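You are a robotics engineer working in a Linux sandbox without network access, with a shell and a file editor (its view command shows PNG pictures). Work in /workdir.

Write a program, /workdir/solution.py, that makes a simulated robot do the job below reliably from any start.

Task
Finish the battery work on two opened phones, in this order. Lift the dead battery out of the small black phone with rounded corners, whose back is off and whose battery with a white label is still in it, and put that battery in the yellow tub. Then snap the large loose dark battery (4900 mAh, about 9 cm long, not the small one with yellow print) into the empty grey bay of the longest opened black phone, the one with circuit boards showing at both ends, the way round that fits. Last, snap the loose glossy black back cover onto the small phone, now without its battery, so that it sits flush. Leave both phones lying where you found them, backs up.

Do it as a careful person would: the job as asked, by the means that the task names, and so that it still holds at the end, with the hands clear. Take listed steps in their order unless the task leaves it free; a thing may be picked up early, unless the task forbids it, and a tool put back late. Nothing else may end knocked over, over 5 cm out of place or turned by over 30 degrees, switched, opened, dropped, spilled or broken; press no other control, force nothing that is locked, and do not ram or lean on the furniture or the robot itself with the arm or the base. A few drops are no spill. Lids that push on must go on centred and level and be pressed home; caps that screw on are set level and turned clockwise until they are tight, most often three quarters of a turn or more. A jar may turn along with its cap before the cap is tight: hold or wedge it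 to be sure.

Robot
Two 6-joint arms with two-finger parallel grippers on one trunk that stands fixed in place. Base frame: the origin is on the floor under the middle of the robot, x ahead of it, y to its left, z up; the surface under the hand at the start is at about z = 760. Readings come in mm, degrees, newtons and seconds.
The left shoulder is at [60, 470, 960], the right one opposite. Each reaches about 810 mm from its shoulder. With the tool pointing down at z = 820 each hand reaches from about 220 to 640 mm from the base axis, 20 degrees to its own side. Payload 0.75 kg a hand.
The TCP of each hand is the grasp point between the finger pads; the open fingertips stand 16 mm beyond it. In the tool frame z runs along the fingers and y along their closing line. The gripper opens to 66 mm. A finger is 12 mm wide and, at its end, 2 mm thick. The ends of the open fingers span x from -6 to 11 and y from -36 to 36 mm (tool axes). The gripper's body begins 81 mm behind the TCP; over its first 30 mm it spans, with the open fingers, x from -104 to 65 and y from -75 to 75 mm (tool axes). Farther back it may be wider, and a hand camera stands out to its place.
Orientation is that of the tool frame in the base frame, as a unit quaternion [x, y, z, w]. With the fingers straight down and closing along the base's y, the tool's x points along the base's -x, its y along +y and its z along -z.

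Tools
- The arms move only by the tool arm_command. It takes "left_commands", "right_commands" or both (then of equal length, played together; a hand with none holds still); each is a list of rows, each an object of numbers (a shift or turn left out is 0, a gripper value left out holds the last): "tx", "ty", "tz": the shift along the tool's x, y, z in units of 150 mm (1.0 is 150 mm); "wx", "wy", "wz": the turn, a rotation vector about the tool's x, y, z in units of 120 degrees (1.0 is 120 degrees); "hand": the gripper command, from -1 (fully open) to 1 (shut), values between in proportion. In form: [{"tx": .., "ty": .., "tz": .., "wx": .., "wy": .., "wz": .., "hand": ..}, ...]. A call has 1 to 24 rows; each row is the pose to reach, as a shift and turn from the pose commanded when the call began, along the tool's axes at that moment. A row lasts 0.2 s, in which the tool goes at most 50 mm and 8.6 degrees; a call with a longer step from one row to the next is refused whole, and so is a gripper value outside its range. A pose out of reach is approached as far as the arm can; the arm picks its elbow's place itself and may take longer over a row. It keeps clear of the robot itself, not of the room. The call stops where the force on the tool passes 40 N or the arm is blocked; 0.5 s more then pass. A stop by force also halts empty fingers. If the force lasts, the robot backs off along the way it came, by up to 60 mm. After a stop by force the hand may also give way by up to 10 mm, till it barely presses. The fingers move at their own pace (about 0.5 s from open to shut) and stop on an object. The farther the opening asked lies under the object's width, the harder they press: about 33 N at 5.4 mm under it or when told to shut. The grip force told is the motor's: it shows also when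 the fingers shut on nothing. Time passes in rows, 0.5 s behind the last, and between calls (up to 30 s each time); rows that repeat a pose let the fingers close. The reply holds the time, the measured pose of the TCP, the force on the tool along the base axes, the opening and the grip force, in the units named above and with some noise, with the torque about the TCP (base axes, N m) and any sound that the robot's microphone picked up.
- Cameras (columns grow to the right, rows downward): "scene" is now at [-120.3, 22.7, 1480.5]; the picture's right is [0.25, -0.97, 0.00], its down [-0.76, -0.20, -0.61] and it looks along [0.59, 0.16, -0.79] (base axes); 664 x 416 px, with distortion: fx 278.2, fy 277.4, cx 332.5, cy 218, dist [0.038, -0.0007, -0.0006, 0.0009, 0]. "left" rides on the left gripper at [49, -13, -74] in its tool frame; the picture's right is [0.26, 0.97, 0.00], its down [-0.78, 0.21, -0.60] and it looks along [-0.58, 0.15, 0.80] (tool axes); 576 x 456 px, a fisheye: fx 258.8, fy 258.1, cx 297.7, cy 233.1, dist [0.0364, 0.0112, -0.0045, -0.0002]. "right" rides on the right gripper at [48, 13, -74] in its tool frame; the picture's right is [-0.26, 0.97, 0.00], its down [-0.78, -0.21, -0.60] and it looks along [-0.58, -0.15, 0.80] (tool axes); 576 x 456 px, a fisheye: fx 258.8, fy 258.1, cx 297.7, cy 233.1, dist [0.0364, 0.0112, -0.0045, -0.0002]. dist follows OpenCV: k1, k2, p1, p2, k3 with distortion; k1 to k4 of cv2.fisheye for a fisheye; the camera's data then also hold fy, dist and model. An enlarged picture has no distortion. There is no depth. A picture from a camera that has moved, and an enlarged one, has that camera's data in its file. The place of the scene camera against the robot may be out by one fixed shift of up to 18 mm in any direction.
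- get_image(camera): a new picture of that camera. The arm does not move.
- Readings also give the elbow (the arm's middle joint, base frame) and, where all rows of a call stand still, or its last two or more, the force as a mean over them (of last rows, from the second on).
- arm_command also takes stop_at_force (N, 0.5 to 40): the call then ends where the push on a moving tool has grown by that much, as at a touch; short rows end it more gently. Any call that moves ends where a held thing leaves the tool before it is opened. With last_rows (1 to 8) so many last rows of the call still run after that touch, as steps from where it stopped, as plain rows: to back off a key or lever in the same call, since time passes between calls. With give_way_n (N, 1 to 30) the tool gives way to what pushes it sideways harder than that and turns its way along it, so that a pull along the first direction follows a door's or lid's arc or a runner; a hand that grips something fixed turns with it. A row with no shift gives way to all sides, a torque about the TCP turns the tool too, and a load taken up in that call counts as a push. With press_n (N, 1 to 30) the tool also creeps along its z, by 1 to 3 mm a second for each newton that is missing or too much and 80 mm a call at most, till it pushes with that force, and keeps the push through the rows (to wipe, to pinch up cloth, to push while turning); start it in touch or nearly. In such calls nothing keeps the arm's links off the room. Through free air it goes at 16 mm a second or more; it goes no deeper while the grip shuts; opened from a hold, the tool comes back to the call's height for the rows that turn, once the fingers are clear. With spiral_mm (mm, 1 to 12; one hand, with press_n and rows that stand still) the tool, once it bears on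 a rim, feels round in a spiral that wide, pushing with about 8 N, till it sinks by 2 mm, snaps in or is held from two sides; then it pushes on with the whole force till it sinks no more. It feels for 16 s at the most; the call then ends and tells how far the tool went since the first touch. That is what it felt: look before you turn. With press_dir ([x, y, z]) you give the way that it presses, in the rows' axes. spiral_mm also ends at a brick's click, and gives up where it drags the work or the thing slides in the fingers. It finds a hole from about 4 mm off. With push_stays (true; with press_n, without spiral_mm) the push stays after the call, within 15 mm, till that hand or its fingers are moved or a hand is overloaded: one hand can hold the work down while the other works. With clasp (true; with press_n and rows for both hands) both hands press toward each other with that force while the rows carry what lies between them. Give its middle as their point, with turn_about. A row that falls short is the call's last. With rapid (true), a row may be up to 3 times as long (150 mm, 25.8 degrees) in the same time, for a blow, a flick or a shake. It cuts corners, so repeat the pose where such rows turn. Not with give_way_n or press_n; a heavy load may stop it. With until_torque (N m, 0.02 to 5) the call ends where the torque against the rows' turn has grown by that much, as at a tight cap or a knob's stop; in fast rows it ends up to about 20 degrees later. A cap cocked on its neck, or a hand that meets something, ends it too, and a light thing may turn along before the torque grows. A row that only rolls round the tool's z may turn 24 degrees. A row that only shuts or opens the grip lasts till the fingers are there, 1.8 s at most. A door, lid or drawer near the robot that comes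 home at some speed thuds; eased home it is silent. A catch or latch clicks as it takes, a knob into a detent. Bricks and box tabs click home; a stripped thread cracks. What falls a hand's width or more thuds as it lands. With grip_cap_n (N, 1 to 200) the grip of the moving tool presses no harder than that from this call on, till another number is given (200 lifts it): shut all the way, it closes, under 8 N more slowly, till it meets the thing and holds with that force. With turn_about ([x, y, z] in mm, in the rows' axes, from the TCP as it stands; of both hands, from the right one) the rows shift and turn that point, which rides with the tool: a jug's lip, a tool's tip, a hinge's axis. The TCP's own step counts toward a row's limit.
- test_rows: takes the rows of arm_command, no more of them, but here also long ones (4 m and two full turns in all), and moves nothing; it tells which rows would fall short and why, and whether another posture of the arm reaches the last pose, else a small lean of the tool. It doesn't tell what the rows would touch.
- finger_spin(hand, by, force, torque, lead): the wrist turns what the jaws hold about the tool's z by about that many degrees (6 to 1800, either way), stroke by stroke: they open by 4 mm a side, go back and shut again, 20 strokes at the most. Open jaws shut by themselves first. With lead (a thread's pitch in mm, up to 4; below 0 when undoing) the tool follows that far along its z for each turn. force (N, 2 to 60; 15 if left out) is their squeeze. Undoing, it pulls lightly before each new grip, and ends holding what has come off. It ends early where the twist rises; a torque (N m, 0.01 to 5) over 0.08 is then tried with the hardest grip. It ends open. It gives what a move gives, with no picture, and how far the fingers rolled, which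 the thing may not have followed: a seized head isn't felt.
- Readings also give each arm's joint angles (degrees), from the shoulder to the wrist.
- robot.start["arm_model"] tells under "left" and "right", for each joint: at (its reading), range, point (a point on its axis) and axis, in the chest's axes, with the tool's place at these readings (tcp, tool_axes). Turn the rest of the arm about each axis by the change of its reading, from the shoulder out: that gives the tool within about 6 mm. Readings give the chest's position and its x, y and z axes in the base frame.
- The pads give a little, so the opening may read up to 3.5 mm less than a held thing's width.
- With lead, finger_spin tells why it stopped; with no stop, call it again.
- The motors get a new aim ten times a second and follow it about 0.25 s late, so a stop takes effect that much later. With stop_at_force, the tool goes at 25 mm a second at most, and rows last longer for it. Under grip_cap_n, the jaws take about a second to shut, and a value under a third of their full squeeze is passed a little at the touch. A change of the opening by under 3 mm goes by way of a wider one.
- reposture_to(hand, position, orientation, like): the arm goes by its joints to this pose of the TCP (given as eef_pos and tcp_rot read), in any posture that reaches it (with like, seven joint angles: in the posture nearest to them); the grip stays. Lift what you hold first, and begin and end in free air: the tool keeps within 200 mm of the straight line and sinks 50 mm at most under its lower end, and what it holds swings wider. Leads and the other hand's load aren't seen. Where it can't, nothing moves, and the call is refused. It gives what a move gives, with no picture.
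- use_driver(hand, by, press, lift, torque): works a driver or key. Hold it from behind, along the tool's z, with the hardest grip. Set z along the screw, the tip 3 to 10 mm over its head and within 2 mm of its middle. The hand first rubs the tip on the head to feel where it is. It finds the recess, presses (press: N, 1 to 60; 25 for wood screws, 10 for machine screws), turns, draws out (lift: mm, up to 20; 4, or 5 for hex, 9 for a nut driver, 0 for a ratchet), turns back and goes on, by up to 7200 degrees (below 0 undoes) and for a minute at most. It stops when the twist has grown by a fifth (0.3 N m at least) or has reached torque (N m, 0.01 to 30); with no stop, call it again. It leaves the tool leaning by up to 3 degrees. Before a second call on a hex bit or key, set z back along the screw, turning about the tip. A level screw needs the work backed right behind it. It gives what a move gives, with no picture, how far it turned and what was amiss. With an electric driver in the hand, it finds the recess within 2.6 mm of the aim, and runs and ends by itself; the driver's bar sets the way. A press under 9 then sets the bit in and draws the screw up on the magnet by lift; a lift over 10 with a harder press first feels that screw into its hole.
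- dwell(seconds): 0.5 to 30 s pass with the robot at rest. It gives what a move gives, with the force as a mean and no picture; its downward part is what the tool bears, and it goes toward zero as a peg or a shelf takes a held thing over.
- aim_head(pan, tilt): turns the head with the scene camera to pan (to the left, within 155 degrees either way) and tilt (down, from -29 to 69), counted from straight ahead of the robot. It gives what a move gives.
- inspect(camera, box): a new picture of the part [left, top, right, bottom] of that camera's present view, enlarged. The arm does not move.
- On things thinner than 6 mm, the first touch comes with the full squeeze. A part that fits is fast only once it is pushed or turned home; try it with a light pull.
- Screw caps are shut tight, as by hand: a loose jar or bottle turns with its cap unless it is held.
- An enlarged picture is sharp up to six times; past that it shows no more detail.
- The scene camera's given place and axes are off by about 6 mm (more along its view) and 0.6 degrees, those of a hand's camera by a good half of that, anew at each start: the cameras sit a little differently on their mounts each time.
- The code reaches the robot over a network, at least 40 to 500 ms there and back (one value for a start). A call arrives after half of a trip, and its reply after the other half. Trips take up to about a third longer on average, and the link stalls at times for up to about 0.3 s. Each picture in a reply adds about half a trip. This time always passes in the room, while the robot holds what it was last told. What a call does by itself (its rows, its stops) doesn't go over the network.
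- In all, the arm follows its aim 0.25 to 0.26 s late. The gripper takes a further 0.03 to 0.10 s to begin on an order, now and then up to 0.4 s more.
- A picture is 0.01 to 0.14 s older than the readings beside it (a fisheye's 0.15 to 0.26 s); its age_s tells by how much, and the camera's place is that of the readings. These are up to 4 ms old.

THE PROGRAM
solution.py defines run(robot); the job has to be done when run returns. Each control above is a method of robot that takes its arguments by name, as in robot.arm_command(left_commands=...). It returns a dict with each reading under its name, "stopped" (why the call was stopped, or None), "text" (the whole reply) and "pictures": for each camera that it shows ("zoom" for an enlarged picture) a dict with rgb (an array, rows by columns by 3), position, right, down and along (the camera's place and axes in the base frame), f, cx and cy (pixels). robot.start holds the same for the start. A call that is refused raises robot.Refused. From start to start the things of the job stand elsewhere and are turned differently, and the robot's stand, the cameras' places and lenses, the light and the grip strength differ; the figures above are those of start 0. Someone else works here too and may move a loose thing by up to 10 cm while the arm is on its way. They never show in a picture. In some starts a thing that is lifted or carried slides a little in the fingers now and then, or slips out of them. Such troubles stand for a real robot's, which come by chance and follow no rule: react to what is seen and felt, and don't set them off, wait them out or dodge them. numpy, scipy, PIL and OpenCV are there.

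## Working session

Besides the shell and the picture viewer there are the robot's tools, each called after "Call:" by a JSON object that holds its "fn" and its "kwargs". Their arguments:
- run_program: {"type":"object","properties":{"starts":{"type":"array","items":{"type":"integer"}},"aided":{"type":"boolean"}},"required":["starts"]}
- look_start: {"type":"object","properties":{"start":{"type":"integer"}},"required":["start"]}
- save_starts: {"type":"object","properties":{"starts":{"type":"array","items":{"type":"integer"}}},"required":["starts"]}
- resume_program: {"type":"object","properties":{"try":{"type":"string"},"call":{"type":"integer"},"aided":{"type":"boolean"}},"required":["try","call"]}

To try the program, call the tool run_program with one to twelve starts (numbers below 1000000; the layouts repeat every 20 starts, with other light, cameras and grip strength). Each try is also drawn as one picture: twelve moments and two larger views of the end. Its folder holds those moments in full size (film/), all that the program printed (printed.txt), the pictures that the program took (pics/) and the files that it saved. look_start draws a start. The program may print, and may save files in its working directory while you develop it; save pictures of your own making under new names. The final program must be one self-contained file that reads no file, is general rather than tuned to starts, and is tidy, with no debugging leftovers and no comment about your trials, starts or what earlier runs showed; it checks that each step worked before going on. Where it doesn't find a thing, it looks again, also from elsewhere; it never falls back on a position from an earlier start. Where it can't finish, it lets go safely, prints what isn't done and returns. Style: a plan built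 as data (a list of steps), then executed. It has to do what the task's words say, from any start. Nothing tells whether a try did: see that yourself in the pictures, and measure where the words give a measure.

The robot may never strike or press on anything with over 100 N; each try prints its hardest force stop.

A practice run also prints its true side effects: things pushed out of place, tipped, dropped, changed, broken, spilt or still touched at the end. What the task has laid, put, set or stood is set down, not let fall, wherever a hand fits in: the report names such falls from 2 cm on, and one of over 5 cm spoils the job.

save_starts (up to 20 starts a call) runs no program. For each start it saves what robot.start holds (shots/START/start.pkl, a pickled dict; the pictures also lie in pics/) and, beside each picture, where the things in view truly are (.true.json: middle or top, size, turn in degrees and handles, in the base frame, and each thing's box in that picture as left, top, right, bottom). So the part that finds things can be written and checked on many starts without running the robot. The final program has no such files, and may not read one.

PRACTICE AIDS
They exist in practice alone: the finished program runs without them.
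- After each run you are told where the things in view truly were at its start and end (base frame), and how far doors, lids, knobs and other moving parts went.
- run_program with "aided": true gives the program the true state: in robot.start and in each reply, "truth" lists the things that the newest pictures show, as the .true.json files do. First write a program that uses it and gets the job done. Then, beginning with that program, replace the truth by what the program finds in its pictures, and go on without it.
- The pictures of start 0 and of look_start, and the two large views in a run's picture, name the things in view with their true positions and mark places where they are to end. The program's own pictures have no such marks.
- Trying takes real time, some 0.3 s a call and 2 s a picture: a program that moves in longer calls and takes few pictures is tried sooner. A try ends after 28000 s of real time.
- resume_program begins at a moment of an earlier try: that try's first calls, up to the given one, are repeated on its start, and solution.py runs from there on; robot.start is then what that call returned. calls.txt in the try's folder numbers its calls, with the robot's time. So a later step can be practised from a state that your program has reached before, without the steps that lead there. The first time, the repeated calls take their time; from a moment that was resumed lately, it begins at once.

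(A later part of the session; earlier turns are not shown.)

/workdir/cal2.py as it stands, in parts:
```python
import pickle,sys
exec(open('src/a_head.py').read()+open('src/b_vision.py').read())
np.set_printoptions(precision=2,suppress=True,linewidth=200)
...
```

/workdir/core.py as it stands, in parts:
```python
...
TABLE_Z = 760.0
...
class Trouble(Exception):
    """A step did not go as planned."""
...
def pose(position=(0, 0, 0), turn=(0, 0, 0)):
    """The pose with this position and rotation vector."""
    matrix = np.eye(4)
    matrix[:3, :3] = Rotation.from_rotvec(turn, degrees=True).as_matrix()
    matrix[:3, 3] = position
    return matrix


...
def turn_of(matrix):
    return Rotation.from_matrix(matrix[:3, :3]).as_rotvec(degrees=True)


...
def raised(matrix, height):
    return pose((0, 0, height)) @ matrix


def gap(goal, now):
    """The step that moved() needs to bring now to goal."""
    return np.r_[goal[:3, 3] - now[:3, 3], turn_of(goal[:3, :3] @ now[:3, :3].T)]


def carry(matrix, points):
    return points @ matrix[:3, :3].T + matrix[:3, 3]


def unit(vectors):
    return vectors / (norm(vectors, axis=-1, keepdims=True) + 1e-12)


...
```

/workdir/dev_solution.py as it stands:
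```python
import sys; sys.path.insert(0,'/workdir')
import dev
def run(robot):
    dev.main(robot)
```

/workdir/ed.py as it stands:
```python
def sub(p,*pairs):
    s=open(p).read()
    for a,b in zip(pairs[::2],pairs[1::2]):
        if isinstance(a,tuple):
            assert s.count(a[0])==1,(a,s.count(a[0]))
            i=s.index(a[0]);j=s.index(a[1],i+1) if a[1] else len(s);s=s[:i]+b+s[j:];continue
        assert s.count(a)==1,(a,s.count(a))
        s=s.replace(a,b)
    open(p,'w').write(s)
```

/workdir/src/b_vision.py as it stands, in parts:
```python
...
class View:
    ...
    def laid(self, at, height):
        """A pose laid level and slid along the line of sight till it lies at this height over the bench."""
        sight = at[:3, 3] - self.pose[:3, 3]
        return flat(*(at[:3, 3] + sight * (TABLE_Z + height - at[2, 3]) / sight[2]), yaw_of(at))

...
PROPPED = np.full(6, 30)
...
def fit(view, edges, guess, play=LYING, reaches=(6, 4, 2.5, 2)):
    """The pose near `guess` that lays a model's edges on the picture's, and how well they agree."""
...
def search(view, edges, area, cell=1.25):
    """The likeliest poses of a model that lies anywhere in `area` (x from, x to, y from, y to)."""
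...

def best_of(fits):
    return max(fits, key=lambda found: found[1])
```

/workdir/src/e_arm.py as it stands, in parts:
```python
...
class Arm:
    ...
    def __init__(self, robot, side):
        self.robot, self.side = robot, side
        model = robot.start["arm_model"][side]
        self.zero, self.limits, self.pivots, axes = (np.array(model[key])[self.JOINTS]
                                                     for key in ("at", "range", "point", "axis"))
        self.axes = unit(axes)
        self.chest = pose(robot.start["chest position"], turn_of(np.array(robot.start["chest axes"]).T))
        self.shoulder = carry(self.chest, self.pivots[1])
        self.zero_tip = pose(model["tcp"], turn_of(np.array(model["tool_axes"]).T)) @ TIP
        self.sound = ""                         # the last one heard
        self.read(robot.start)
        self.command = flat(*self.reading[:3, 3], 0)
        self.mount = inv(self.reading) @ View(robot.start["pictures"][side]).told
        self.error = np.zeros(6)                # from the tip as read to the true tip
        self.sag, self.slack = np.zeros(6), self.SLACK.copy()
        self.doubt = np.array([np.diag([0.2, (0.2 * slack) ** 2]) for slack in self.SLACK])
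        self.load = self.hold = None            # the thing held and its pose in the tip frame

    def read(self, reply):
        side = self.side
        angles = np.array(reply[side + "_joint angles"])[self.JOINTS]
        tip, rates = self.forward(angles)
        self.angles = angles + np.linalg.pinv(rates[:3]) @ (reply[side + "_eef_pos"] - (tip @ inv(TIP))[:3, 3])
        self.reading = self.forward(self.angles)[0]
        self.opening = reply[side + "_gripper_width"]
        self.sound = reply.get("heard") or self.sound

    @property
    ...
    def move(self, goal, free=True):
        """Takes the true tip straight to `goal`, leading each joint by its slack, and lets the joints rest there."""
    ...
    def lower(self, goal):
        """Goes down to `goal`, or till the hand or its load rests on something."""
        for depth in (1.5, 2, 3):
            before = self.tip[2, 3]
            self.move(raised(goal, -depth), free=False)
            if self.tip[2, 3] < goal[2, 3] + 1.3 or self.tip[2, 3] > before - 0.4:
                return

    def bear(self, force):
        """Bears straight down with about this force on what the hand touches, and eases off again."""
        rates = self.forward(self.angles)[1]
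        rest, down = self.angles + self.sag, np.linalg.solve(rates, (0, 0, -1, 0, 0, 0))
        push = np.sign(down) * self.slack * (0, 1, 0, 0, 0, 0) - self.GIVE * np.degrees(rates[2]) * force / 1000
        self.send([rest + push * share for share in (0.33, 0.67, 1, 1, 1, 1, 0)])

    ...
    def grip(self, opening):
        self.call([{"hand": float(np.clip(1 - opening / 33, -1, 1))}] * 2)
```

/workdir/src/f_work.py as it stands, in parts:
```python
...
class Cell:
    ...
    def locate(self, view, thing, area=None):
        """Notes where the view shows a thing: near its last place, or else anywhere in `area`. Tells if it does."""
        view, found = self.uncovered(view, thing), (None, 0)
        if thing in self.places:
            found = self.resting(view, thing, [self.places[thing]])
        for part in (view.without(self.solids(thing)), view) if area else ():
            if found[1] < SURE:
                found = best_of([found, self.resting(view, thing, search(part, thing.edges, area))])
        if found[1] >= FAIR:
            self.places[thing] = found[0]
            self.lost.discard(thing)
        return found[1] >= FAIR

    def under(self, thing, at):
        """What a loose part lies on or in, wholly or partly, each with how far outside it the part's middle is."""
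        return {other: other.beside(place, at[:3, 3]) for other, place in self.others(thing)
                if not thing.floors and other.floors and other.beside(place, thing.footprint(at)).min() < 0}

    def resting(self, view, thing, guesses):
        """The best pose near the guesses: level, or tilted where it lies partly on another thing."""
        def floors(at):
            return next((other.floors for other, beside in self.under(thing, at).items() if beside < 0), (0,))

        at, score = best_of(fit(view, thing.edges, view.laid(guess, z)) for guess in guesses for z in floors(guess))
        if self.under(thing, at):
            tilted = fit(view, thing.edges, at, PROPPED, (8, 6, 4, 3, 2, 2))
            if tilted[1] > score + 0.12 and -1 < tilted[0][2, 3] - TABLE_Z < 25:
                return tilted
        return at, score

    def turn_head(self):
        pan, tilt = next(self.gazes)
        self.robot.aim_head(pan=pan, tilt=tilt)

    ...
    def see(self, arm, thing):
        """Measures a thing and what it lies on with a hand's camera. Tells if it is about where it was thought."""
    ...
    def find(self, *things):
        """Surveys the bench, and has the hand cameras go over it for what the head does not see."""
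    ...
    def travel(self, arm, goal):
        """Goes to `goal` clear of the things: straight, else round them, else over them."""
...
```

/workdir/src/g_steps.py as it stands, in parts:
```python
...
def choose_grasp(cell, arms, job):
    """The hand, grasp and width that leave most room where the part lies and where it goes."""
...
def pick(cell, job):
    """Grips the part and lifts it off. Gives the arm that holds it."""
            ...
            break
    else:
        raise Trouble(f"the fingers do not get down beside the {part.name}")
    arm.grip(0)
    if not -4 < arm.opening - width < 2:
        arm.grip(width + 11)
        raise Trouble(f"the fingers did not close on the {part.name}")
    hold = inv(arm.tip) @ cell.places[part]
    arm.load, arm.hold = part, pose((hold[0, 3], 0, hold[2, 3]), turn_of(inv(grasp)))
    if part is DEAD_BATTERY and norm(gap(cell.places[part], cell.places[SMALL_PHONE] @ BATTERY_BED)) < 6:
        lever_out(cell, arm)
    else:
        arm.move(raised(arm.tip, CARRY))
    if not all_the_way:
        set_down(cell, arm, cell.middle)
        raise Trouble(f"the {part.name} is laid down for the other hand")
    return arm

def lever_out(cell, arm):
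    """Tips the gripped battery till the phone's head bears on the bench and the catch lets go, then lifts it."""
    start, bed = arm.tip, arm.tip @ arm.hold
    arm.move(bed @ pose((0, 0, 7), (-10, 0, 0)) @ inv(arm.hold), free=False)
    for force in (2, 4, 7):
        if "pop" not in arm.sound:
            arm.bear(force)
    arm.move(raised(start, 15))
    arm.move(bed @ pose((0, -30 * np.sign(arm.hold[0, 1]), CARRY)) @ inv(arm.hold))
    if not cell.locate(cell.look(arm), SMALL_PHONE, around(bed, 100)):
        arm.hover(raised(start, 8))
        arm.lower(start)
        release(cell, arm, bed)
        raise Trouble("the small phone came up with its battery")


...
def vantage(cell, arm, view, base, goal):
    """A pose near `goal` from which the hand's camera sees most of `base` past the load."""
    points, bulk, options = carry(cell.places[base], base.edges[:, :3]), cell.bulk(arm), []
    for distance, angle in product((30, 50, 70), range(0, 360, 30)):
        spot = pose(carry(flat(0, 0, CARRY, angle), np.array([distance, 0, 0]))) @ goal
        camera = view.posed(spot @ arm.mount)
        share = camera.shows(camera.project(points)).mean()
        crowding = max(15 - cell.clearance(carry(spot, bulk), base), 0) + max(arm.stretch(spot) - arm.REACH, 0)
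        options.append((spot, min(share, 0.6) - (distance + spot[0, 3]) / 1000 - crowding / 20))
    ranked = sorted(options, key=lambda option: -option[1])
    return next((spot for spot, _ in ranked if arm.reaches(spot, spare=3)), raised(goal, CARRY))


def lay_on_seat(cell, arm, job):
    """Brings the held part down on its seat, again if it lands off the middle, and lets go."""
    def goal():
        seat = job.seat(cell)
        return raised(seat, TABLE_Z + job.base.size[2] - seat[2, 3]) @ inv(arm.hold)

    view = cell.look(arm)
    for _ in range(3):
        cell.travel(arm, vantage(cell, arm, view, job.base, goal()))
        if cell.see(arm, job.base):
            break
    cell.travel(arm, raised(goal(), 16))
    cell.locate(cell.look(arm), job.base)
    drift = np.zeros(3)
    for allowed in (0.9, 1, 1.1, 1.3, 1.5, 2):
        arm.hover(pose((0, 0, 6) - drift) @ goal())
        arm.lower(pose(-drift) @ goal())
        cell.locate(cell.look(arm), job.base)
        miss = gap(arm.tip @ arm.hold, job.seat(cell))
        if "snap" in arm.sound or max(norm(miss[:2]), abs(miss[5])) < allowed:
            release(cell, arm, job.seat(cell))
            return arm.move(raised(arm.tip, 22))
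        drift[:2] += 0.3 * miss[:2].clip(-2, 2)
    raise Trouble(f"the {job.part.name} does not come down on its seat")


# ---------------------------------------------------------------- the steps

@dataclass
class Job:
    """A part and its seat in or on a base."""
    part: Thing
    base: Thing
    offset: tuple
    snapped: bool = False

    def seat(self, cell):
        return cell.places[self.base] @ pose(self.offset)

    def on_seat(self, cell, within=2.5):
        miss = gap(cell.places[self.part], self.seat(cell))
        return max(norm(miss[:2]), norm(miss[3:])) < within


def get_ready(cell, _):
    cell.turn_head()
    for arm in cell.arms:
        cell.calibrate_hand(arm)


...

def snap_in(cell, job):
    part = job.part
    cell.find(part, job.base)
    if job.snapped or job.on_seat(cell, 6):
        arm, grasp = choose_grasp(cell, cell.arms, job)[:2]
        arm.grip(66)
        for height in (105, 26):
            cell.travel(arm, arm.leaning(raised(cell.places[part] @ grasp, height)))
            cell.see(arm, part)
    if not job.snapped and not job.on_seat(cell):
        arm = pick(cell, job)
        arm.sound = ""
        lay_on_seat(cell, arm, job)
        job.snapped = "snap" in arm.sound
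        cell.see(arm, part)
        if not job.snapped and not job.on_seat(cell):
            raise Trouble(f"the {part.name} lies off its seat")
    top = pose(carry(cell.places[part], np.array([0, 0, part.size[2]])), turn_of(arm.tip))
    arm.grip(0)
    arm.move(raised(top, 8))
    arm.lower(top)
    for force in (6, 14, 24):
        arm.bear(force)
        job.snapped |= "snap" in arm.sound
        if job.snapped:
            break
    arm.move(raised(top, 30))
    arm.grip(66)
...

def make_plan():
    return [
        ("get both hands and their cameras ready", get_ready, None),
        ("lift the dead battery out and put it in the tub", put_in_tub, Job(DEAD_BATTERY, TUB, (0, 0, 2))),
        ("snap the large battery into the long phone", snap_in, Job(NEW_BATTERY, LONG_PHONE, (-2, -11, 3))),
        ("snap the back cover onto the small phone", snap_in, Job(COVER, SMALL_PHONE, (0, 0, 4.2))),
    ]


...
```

Call:
{"fn": "resume_program", "kwargs": {"try": "032_start9", "call": 81, "aided": true}}

```text
start 9: the program ran to its end; ended at 157 s after 7 calls; force stops 0; side effects: none; picture: runs/035_start9/film.png
truly, at the start (base frame, mm): black smartphone middle [460.0, 100.0, 762.0], turned -90.0 degrees; old phone battery middle [448.0, 100.0, 766.0], turned -90.0 degrees; yellow dead cell tub middle [420.0, -40.0, 790.0], turned -90.0 degrees; opened smartphone middle [430.0, -311.0, 764.0], turned -163.0 degrees; black back cover middle [320.0, 120.0, 763.0], turned 0.0 degrees; large phone battery middle [310.0, -200.0, 762.0], turned 0.0 degrees; steel screw tray middle [575.0, 170.0, 766.0], turned -86.0 degrees; white phone frame middle [627.0, -270.0, 764.0], turned -63.0 degrees; red socket switch middle [600.0, 353.0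, 798.0], turned to -12.0 degrees (shut -12.0, open 12.0)
truly, at the end (base frame, mm): black smartphone middle [460.0, 98.0, 762.0], turned -90.0 degrees; old phone battery middle [401.0, -57.0, 764.0], turned 177.0 degrees; yellow dead cell tub middle [418.0, -35.0, 790.0], turned -92.0 degrees; opened smartphone middle [429.0, -311.0, 764.0], turned -163.0 degrees; large phone battery middle [428.0, -300.0, 766.0], turned -163.0 degrees; white phone frame middle [627.0, -270.0, 764.0], turned -63.0 degrees; main circuit board middle [640.0, -419.0, 761.0], turned -91.0 degrees; toothbrush middle [680.0, -450.0, 768.0], turned 86.0 degrees; charging port board middle [709.0, -467.0, 761.0], turned -112.0 degrees; white tablet middle [689.0, -75.0, 773.0], turned -95.0 degrees; black tablet middle [702.0, -85.0, 764.0], turned -93.0 degrees; phone chassis middle [762.0, -390.0, 763.0], turned -91.0 degrees; silver screwdriver middle [696.0, -544.0, 765.0], turned -63.0 degrees; red socket switch middle [600.0, 353.0, 798.0], turned to -12.0 degrees (shut -12.0, open 12.0); silver screwdriver swivel cap middle [747.0, -513.0, 766.0], turned to -0.0 degrees (shut 0.0, open 360.0); black back cover middle [320.0, 120.0, 763.0], turned 0.0 degrees
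truly, parts that move: red socket switch turns from -12 (shut) to 12 (open) degrees: -12 at the start, -12 to -12 on the way, -12 at the end; silver screwdriver swivel cap turns from 0 (shut) to 360 (open) degrees: -0 at the start, -0 to -0 on the way, -0 at the end
```

```bash
cd /workdir && grep -E "release|OFF|TRUE|SOUND|STOP|bear|Error|Trouble" runs/035_start9/out.txt | cut -c1-200
```

```text
OFF [ 2.2  -2.07  4.6   0.   -0.   -0.21] 0.9505118734557378
   TRUE large battery {'centre': [425.0, -299.0, 770.0], 'yaw': -163.0, 'tilt': 0, 'foot_top_z': [768.0, 772.0]}
   TRUE long phone {'centre': [429.0, -311.0, 764.0], 'yaw': -163.0, 'tilt': 0, 'foot_top_z': [760.0, 768.0]}
OFF drag [ 2.71 -1.34 -0.  ] [ 5.08 -2.48 -3.6   0.1   0.04  0.06]
OFF [-0.12  0.22  1.   -0.   -0.    0.06] 0.8553088852561397
   TRUE large battery {'centre': [428.0, -300.0, 766.0], 'yaw': -163.0, 'tilt': 0, 'foot_top_z': [764.0, 768.0]}
   TRUE long phone {'centre': [429.0, -311.0, 764.0], 'yaw': -163.0, 'tilt': 0, 'foot_top_z': [760.0, 768.0]}
```

```bash
cd /workdir && python3 - <<'E'
from ed import sub
sub('src/e_arm.py',
'''        self.sound = ""                         # the last one heard
''','''        self.catch = None                       # "snap" or "pop", as a catch was last heard to take or let go
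''',
'''        self.sound = reply.get("heard") or self.sound
''','''        self.catch = next((sound for sound in ("snap", "pop") if sound in str(reply.get("heard"))), self.catch)
''')
sub('src/f_work.py',
'''            found = self.resting(view, thing, [self.places[thing]])
''','''            near = [self.places[thing] @ pose((x, y, 0)) for x, y in product((0, -2.5, 2.5), repeat=2)]
            found = self.resting(view, thing, near)
''',
('        at, score = best_of(fit(view, thing.edges, view.laid(guess, z)) for guess in guesses','    def turn_head'),
'''        level = ranked(fit(view, thing.edges, view.laid(guess, z)) for guess in guesses for z in floors(guess))
        if self.under(thing, level[0][0]):
            at, score = best_of(fit(view, thing.edges, at, PROPPED, (8, 6, 4, 3, 2, 2)) for at, _ in level[:12:2])
            if score > level[0][1] + 0.12 and -1 < at[2, 3] - TABLE_Z < 25:
                return at, score
        return level[0]

''')
sub('src/b_vision.py',('def best_of(',None),'''def ranked(options):
    """Pairs of something and its merit, the best first."""
    return sorted(options, key=lambda option: -option[1])


def best_of(options):
    return ranked(options)[0]


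''')
sub('src/g_steps.py',
'''    start, bed = arm.tip, arm.tip @ arm.hold
''','''    start, bed, arm.catch = arm.tip, arm.tip @ arm.hold, None
''',
'if "pop" not in arm.sound:','if arm.catch != "pop":',
'''    ranked = sorted(options, key=lambda option: -option[1])
    return next((spot for spot, _ in ranked if''','''    return next((spot for spot, _ in ranked(options) if''',
'(0.9, 1, 1.1, 1.3, 1.5, 2)','(1, 1.2, 1.5, 2, 3)',
'if "snap" in arm.sound or max(','if arm.catch == "snap" or max(',
'    snapped: bool = False\n','',
('    def on_seat(','def get_ready'),'''    def miss(self, cell):
        return gap(self.seat(cell), cell.places[self.part])


''',
('def snap_in(','def make_plan'),'''def snap_in(cell, job):
    cell.find(job.part, job.base)
    seated = False
    if norm(job.miss(cell)) < 16:
        arm, grasp = choose_grasp(cell, cell.arms, job)[:2]
        arm.grip(66)
        cell.travel(arm, raised(cell.places[job.part] @ grasp, 105))
        cell.see(arm, job.part)
        cell.travel(arm, raised(cell.places[job.part] @ grasp, 28))
        seated = press_home(cell, arm, job)
    if not seated:
        arm = pick(cell, job)
        lay_on_seat(cell, arm, job)
        if not press_home(cell, arm, job):
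            raise Trouble(f"the {job.part.name} did not snap in")
    arm.catch = None
    cell.things.remove(job.part)


''',
'''

# ---------------------------------------------------------------- the steps
''','''

def press_home(cell, arm, job):
    """Presses a part home with the shut fingertips, sliding it onto its seat first if it lies a little off.

    Tells if it is fast: heard to snap, or flush after the hardest press.
    """
    part, pressed = job.part, False
    overshoot = 3 if job.offset[2] < job.base.size[2] else 0.5      # the walls of a bay stop the part
    for left in reversed(range(6)):
        cell.see(arm, part)
        miss = job.miss(cell)
        centred = norm(miss[:2]) < 1.5 and miss[2] > -1.6
        if pressed and (arm.catch == "snap" or centred and miss[2] > -0.5):
            return True
        if not left or arm.catch != "snap" and (norm(miss[:2]) > 12 or abs(miss[5]) > 2.5):
            return False
        top = pose(carry(cell.places[part], np.array([0, 0, part.size[2]])), turn_of(arm.tip))
        arm.grip(0)
        arm.move(raised(top, 8))
        arm.lower(top)
        pressed = centred or arm.catch == "snap"
        if pressed:
            for force in (6, 14, 24):
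                arm.bear(force)
                if arm.catch == "snap":
                    break
        else:
            arm.move(pose((*(miss[:2] + unit(miss[:2]) * overshoot), -4)) @ arm.tip, free=False)
        arm.move(raised(top, 26))
        arm.grip(66)


# ---------------------------------------------------------------- the steps
''',
'''    arm.load, arm.hold = part, pose((hold[0, 3], 0, hold[2, 3]), turn_of(inv(grasp)))
''','''    arm.load, arm.hold, arm.catch = part, pose((hold[0, 3], 0, hold[2, 3]), turn_of(inv(grasp))), None
''',
'start, bed, arm.catch = arm.tip, arm.tip @ arm.hold, None','start, bed = arm.tip, arm.tip @ arm.hold')
E
sh build.sh; cp dev_solution.py solution.py; python3 -c "import dev"
cat > rep.py <<'E'
"""Short report of dev runs."""
import sys,re,glob
for n in sys.argv[1:]:
  for d in sorted(glob.glob(f'runs/{n}*_start*')):
    L=open(d+'/out.txt').read().splitlines();o=[]
    for l in L:
        l=re.sub(' +',' ',l.strip())
        if l.startswith(('Trouble','Not done','Traceback','END')) or 'Error' in l:o.append(l[:110])
        elif l.startswith('Done'):o.append('DONE')
        elif l.startswith('SOUND'):o.append(l.split()[1]+l.split()[-1])
        elif l.startswith('STOP'):o.append('STOP'+l.split()[1])
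        elif l.startswith('>> set_down'):o.append('set_down')
        elif 'WEAK' in l:o.append('WEAK'+l.split()[0])
        elif l.startswith('grasp') and not re.search(r'\[ ?0\. 0\. 0\. 0\. 0\. -?90\.\]',l):o.append(l[:l.index(']')+1])
        elif l.startswith('locate'):
            sc=max(eval(re.search(r'scores (\[.*?\])',l)[1]));seen=float(re.search(r'seen (\S+)',l)[1]);nm=' '.join(l.split()[1:3])
            m=re.search(r' d \[(.*?)\]',l);dd=[float(x) for x in m[1].split()] if m else [0]
            if 'NOT FOUND' in l:
                if seen>.3:o.append(f'NF {nm} {sc}/{seen}')
            elif max(map(abs,dd))>4.7:o.append(f'MOVED {nm} {dd} {sc}')
            elif sc<.68 and seen>.4:o.append(f'low {nm} {sc}')
        elif l.startswith('hold') and float(l.split()[-1])<.68:o.append('lowhold '+l.split()[1]+l.split()[-1])
    print(d[5:],' | '.join(o))
E
```

```text
(no output)
```

Call:
{"fn": "run_program", "kwargs": {"starts": [0,1,2,3,4,5], "aided": true}}

```text
start 0: the program ran to its end; ended at 222 s after 122 calls; force stops 0; side effects: none; picture: runs/036_start0/film.png
truly, at the start (base frame, mm): black smartphone middle [460.0, 150.0, 762.0], turned -90.0 degrees; old phone battery middle [448.0, 150.0, 766.0], turned -90.0 degrees; yellow dead cell tub middle [420.0, 10.0, 790.0], turned -90.0 degrees; opened smartphone middle [461.0, -190.0, 764.0], turned -157.0 degrees; large phone battery middle [310.0, -150.0, 762.0], turned 0.0 degrees; black back cover middle [320.0, 170.0, 763.0], turned 0.0 degrees; white phone frame middle [627.0, -219.0, 764.0], turned -63.0 degrees; steel screw tray middle [575.0, 220.0, 766.0], turned -86.0 degrees; white tablet middle [689.0, -24.0, 773.0], turned -95.0 degrees; black tablet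 middle [702.0, -34.0, 764.0], turned -93.0 degrees
truly, at the end (base frame, mm): black smartphone middle [459.0, 150.0, 762.0], turned -90.0 degrees; old phone battery middle [415.0, 3.0, 764.0], turned -90.0 degrees; yellow dead cell tub middle [420.0, 10.0, 790.0], turned -90.0 degrees; opened smartphone middle [461.0, -190.0, 764.0], turned -157.0 degrees; red socket switch middle [600.0, 403.0, 798.0], turned to -12.0 degrees (shut -12.0, open 12.0); large phone battery middle [458.0, -179.0, 765.0], turned -157.0 degrees; black back cover middle [459.0, 150.0, 767.0], turned -91.0 degrees; steel screw tray middle [575.0, 220.0, 766.0], turned -86.0 degrees; main circuit board middle [641.0, -368.0, 761.0], turned -91.0 degrees
truly, parts that move: red socket switch turns from -12 (shut) to 12 (open) degrees: -12 at the start, -12 to -12 on the way, -12 at the end

start 1: the program ran to its end; ended at 530 s after 276 calls; force stops 0; side effects: none; picture: runs/036_start1/film.png
truly, at the start (base frame, mm): black smartphone middle [410.0, 100.0, 762.0], turned -90.0 degrees; old phone battery middle [398.0, 100.0, 766.0], turned -90.0 degrees; yellow dead cell tub middle [370.0, -40.0, 790.0], turned -90.0 degrees; opened smartphone middle [387.0, -238.0, 764.0], turned 114.0 degrees; black back cover middle [270.0, 120.0, 763.0], turned 0.0 degrees; large phone battery middle [260.0, -200.0, 762.0], turned 0.0 degrees; steel screw tray middle [525.0, 170.0, 766.0], turned -86.0 degrees; white phone frame middle [577.0, -270.0, 764.0], turned -63.0 degrees; white tablet middle [639.0, -75.0, 773.0], turned -95.0 degrees; black tablet middle [652.0, -85.0, 764.0], turned -93.0 degrees; red socket switch middle [550.0, 353.0, 798.0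], turned to -12.0 degrees (shut -12.0, open 12.0); main circuit board middle [590.0, -419.0, 761.0], turned -91.0 degrees; toothbrush middle [630.0, -450.0, 768.0], turned 86.0 degrees
truly, at the end (base frame, mm): black smartphone middle [412.0, 96.0, 762.0], turned -91.0 degrees; old phone battery middle [359.0, -54.0, 764.0], turned -179.0 degrees; yellow dead cell tub middle [370.0, -40.0, 790.0], turned -90.0 degrees; opened smartphone middle [389.0, -237.0, 764.0], turned 114.0 degrees; red socket switch middle [550.0, 353.0, 798.0], turned to -12.0 degrees (shut -12.0, open 12.0); large phone battery middle [399.0, -234.0, 765.0], turned 114.0 degrees; main circuit board middle [590.0, -419.0, 761.0], turned -91.0 degrees; white phone frame middle [577.0, -270.0, 764.0], turned -63.0 degrees; steel screw tray middle [525.0, 170.0, 766.0], turned -86.0 degrees; black back cover middle [412.0, 96.0, 768.0], turned -90.0 degrees; toothbrush middle [630.0, -450.0, 768.0], turned 86.0 degrees; charging port board middle [659.0, -467.0, 761.0], turned -112.0 degrees
truly, parts that move: red socket switch turns from -12 (shut) to 12 (open) degrees: -12 at the start, -12 to -12 on the way, -12 at the end

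start 2: the program ran to its end; ended at 193 s after 121 calls; force stops 0; side effects: none; picture: runs/036_start2/film.png
truly, at the start (base frame, mm): black smartphone middle [410.0, 150.0, 762.0], turned -90.0 degrees; old phone battery middle [398.0, 150.0, 766.0], turned -90.0 degrees; yellow dead cell tub middle [370.0, 10.0, 790.0], turned -90.0 degrees; opened smartphone middle [378.0, -164.0, 764.0], turned 36.0 degrees; black back cover middle [270.0, 170.0, 763.0], turned 0.0 degrees; steel screw tray middle [525.0, 220.0, 766.0], turned -86.0 degrees; large phone battery middle [260.0, -150.0, 762.0], turned 0.0 degrees; red socket switch middle [550.0, 403.0, 798.0], turned to -12.0 degrees (shut -12.0, open 12.0)
truly, at the end (base frame, mm): black smartphone middle [412.0, 148.0, 762.0], turned -90.0 degrees; old phone battery middle [366.0, 13.0, 764.0], turned -90.0 degrees; yellow dead cell tub middle [370.0, 14.0, 790.0], turned -90.0 degrees; opened smartphone middle [377.0, -164.0, 764.0], turned 36.0 degrees; red socket switch middle [550.0, 403.0, 798.0], turned to -12.0 degrees (shut -12.0, open 12.0); large phone battery middle [382.0, -175.0, 765.0], turned 36.0 degrees; black back cover middle [412.0, 148.0, 767.0], turned -90.0 degrees; steel screw tray middle [525.0, 220.0, 766.0], turned -86.0 degrees; main circuit board middle [591.0, -368.0, 761.0], turned -91.0 degrees; toothbrush middle [630.0, -400.0, 768.0], turned 86.0 degrees; white phone frame middle [577.0, -219.0, 764.0], turned -63.0 degrees; small charging plug middle [627.0, -534.0, 763.0], turned 123.0 degrees; charging port board middle [659.0, -417.0, 761.0], turned -112.0 degrees
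truly, parts that move: red socket switch turns from -12 (shut) to 12 (open) degrees: -12 at the start, -12 to -12 on the way, -12 at the end; side power key slides from 0 (shut) to 0 (open) mm: -0 at the start, -0 to -0 on the way, -0 at the end

start 3: the program ran to its end; ended at 263 s after 172 calls; force stops 0; side effects: none; picture: runs/036_start3/film.png
truly, at the start (base frame, mm): black smartphone middle [460.0, 150.0, 762.0], turned -90.0 degrees; old phone battery middle [448.0, 150.0, 766.0], turned -90.0 degrees; yellow dead cell tub middle [420.0, 10.0, 790.0], turned -90.0 degrees; opened smartphone middle [408.0, -192.0, 764.0], turned 168.0 degrees; black back cover middle [320.0, 170.0, 763.0], turned 0.0 degrees; large phone battery middle [310.0, -150.0, 762.0], turned 0.0 degrees; steel screw tray middle [575.0, 220.0, 766.0], turned -86.0 degrees; white phone frame middle [627.0, -219.0, 764.0], turned -63.0 degrees; red socket switch middle [600.0, 403.0, 798.0], turned to -12.0 degrees (shut -12.0, open 12.0)
truly, at the end (base frame, mm): black smartphone middle [459.0, 149.0, 762.0], turned -90.0 degrees; old phone battery middle [417.0, 4.0, 764.0], turned -90.0 degrees; yellow dead cell tub middle [420.0, 10.0, 790.0], turned -90.0 degrees; opened smartphone middle [407.0, -191.0, 764.0], turned 168.0 degrees; large phone battery middle [411.0, -180.0, 765.0], turned 168.0 degrees; red socket switch middle [600.0, 403.0, 798.0], turned to -12.0 degrees (shut -12.0, open 12.0); black back cover middle [459.0, 149.0, 768.0], turned -91.0 degrees; steel screw tray middle [575.0, 220.0, 766.0], turned -86.0 degrees; main circuit board middle [641.0, -368.0, 761.0], turned -91.0 degrees
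truly, parts that move: red socket switch turns from -12 (shut) to 12 (open) degrees: -12 at the start, -12 to -12 on the way, -12 at the end

start 4: the program ran to its end; ended at 184 s after 121 calls; force stops 0; side effects: none; picture: runs/036_start4/film.png
truly, at the start (base frame, mm): black smartphone middle [410.0, 150.0, 762.0], turned -90.0 degrees; old phone battery middle [398.0, 150.0, 766.0], turned -90.0 degrees; yellow dead cell tub middle [370.0, 10.0, 790.0], turned -90.0 degrees; opened smartphone middle [392.0, -221.0, 764.0], turned -51.0 degrees; large phone battery middle [260.0, -150.0, 762.0], turned 0.0 degrees; black back cover middle [270.0, 170.0, 763.0], turned 0.0 degrees; steel screw tray middle [525.0, 220.0, 766.0], turned -86.0 degrees; red socket switch middle [550.0, 403.0, 798.0], turned to -12.0 degrees (shut -12.0, open 12.0); white phone frame middle [577.0, -220.0, 764.0], turned -63.0 degrees; white tablet middle [639.0, -25.0, 773.0], turned -95.0 degrees; black tablet middle [652.0, -35.0, 764.0], turned -93.0 degrees; main circuit board middle [590.0, -369.0, 761.0], turned -91.0 degrees
truly, at the end (base frame, mm): black smartphone middle [411.0, 154.0, 762.0], turned -92.0 degrees; old phone battery middle [373.0, 11.0, 764.0], turned -90.0 degrees; yellow dead cell tub middle [370.0, 12.0, 790.0], turned -90.0 degrees; opened smartphone middle [391.0, -220.0, 764.0], turned -52.0 degrees; large phone battery middle [381.0, -225.0, 765.0], turned -52.0 degrees; red socket switch middle [550.0, 403.0, 798.0], turned to -12.0 degrees (shut -12.0, open 12.0); black back cover middle [411.0, 154.0, 768.0], turned -93.0 degrees; main circuit board middle [590.0, -369.0, 761.0], turned -91.0 degrees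; steel screw tray middle [525.0, 220.0, 766.0], turned -86.0 degrees; toothbrush middle [630.0, -400.0, 768.0], turned 86.0 degrees; white phone frame middle [577.0, -220.0, 764.0], turned -63.0 degrees; charging port board middle [659.0, -417.0, 761.0], turned -112.0 degrees
truly, parts that move: red socket switch turns from -12 (shut) to 12 (open) degrees: -12 at the start, -12 to -12 on the way, -12 at the end; side power key slides from 0 (shut) to 0 (open) mm: -0 at the start, -0 to -0 on the way, -0 at the end

start 5: the program ran to its end; ended at 691 s after 406 calls; force stops 0; side effects: none; picture: runs/036_start5/film.png
truly, at the start (base frame, mm): black smartphone middle [410.0, 50.0, 762.0], turned -90.0 degrees; old phone battery middle [398.0, 50.0, 766.0], turned -90.0 degrees; yellow dead cell tub middle [370.0, -90.0, 790.0], turned -90.0 degrees; opened smartphone middle [398.0, -337.0, 764.0], turned 95.0 degrees; black back cover middle [270.0, 70.0, 763.0], turned 0.0 degrees; steel screw tray middle [525.0, 120.0, 766.0], turned -86.0 degrees; large phone battery middle [260.0, -250.0, 762.0], turned 0.0 degrees; red socket switch middle [550.0, 303.0, 798.0], turned to -12.0 degrees (shut -12.0, open 12.0); white tablet middle [639.0, -125.0, 773.0], turned -95.0 degrees; black tablet middle [652.0, -135.0, 764.0], turned -93.0 degrees
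truly, at the end (base frame, mm): black smartphone middle [427.0, 59.0, 762.0], turned 5.0 degrees; old phone battery middle [362.0, -86.0, 764.0], turned 2.0 degrees; yellow dead cell tub middle [373.0, -89.0, 790.0], turned -91.0 degrees; opened smartphone middle [398.0, -338.0, 764.0], turned 95.0 degrees; large phone battery middle [409.0, -339.0, 765.0], turned 95.0 degrees; red socket switch middle [550.0, 303.0, 798.0], turned to -12.0 degrees (shut -12.0, open 12.0); white phone frame middle [577.0, -320.0, 764.0], turned -63.0 degrees; main circuit board middle [590.0, -469.0, 761.0], turned -91.0 degrees; toothbrush middle [630.0, -500.0, 768.0], turned 86.0 degrees
truly, parts that move: red socket switch turns from -12 (shut) to 12 (open) degrees: -12 at the start, -12 to -12 on the way, -12 at the end
```

```bash
cd /workdir; python3 rep.py 03[6-9] 04[01]
```

```text
036_start0 DONE | 25'pop' | DONE | 76'snap' | DONE | 109'snap' | NF H small 0.58/0.54 | DONE | END calls 122 cpu 25.122303987
036_start1 DONE | grasp left [-0. -8.25 0. 0. 0. 90. ] | grasp left [ 6.3 -0. 0.83 -0. -10. 180. ] | 28'pop' | DONE | STOP61 | Trouble: stopped in row 13 (right hand): the held thing left the tool; the commanded pose is now the measured  | MOVED S large [-6.5, 0.0, 3.9, -3.8] 0.98 | MOVED H large [105.9, -27.9, -1.3, -114.4] 0.61 | Trouble: the large battery has moved | MOVED S large [-105.7, 27.8, 0.9, 114.3] 0.97 | 117'snap' | DONE | 171'snap' | MOVED H small [108.1, 92.1, 0.0, 94.1] 0.67 | NF H back 0.57/1.0 | Trouble: the back cover does not show where it was | NF S small 0.5/0.69 | MOVED S back [4.8, 0.7, -5.2, -0.3] 0.78 | NF H back 0.55/1.0 | Trouble: the back cover does not show where it was | NF S small 0.51/0.69 | low H back 0.67 | low H back 0.59 | MOVED H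 back [85.7, 26.9, 5.2, 178.3] 0.61 | Trouble: the back cover has moved | NF S small 0.5/0.69 | MOVED S back [-86.0, -27.7, -5.2, -178.4] 0.78 | NF H back 0.57/1.0 | Trouble: the back cover does not show where it was | NF S small 0.47/1.0 | low H back 0.61 | MOVED H back [85.7, 27.0, 5.2, 178.3] 0.62 | Trouble: the back cover has moved | NF S small 0.49/0.69 | MOVED S back [-86.1, -27.7, -5.2, -178.4] 0.78 | NF H back 0.57/1.0 | Trouble: the back cover does not show where it was | NF S small 0.51/0.69 | NF H back 0.57/1.0 | Trouble: the back cover does not show where it was | NF S small 0.51/0.69 | NF H back 0.57/1.0 | Trouble: the back cover does not show where it was | Not done: snap the back cover onto the small phone | END calls 276 cpu 81.210375364
036_start2 DONE | 24'pop' | DONE | 73'snap' | DONE | 107'snap' | MOVED H small [108.2, 85.1, 0.0, 94.4] 0.62 | low H back 0.62 | DONE | END calls 121 cpu 22.299628393
036_start3 DONE | grasp left [ -0. 8.25 0. 0. 0. -90. ] | 26'pop' | DONE | STOP61 | Trouble: stopped in row 1 (right hand): the held thing left the tool; the commanded pose is now the measured o | MOVED S large [-7.9, 5.9, 4.9, -0.1] 0.98 | NF H large 0.56/0.63 | Trouble: the large battery does not show where it was | low H large 0.64 | 122'snap' | DONE | 166'snap' | DONE | END calls 172 cpu 31.967922621
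036_start4 DONE | 24'pop' | DONE | 73'snap' | DONE | 115'snap' | NF H small 0.43/0.74 | DONE | END calls 121 cpu 22.332383128
036_start5 DONE | grasp right [ 0. 0. 2.5 30. 0. -90. ] | grasp right [ 0. 0. 1.67 0. 20. 0. ] | 29'pop' | NF H small 0.46/0.42 | Trouble: the small phone came up with its battery | grasp right [ 0. 0. 1.67 0. 20. 0. ] | grasp right [ 0. 0. 1.67 0. 20. 0. ] | 67'snap' | 68'pop' | 74'snap' | Trouble: the small phone came up with its battery | MOVED S small [6.0, 1.8, 0.0, -0.4] 0.98 | grasp right [ 0. 0. 1.67 0. 20. 0. ] | grasp right [ 0. 0. 1.67 0. 20. 0. ] | NF H small 0.56/0.34 | Trouble: the small phone came up with its battery | grasp right [ 0. 0. 1.67 0. 20. 0. ] | grasp right [ 0. 0. 1.67 0. 20. 0. ] | 130'pop' | Trouble: the small phone came up with its battery | grasp right [ 0. 0. 1.67 0. 20. 0. ] | grasp right [ 0. 0. 1.67 0. 20. 0. ] | 162'snap' | 163'pop' | 169'snap' | Trouble: the small phone came up with its battery | grasp right [ 0. 0. 1.67 0. 20. 0. ] | grasp right [ 0. 0. 1.67 0. 20. 0. ] | 192'pop' | DONE | 252'snap' | DONE | low H back 0.67 | MOVED H small [96.3, 89.4, 0.0, 93.5] 0.67 | MOVED H back [1.9, 1.6, -5.2, -2.5] 0.59 | Trouble: the back cover did not snap in | NF S small 0.48/1.0 | MOVED H back [87.4, 28.4, 5.2, -177.8] 0.59 | grasp left [ -0. 36.6 0. 0. 0. -90. ] | NF H small 0.49/0.61 | NF H back 0.5/0.85 | Trouble: the back cover does not show where it was | NF S small 0.45/1.0 | MOVED S back [-85.3, -29.7, -5.2, 179.5] 0.69 | low H back 0.59 | lowhold back0.51 | Trouble: the small phone does not show where it was | set_down | NF S small 0.47/1.0 | MOVED S back [7.8, 1.7, 0.0, 0.9] 0.83 | NF H small 0.38/0.64 | MOVED H small [46.4, 157.6, 0.0, -93.9] 0.6 | NF H back 0.54/1.0 | Trouble: the back cover does not show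 where it was | NF S small 0.48/1.0 | NF H back 0.55/1.0 | Trouble: the back cover does not show where it was | NF S small 0.43/1.0 | NF H back 0.57/1.0 | Trouble: the back cover does not show where it was | NF S small 0.47/1.0 | NF H back 0.55/1.0 | Trouble: the back cover does not show where it was | NF S small 0.44/1.0 | NF H back 0.54/1.0 | Trouble: the back cover does not show where it was | Not done: snap the back cover onto the small phone | END calls 406 cpu 96.900318201
```

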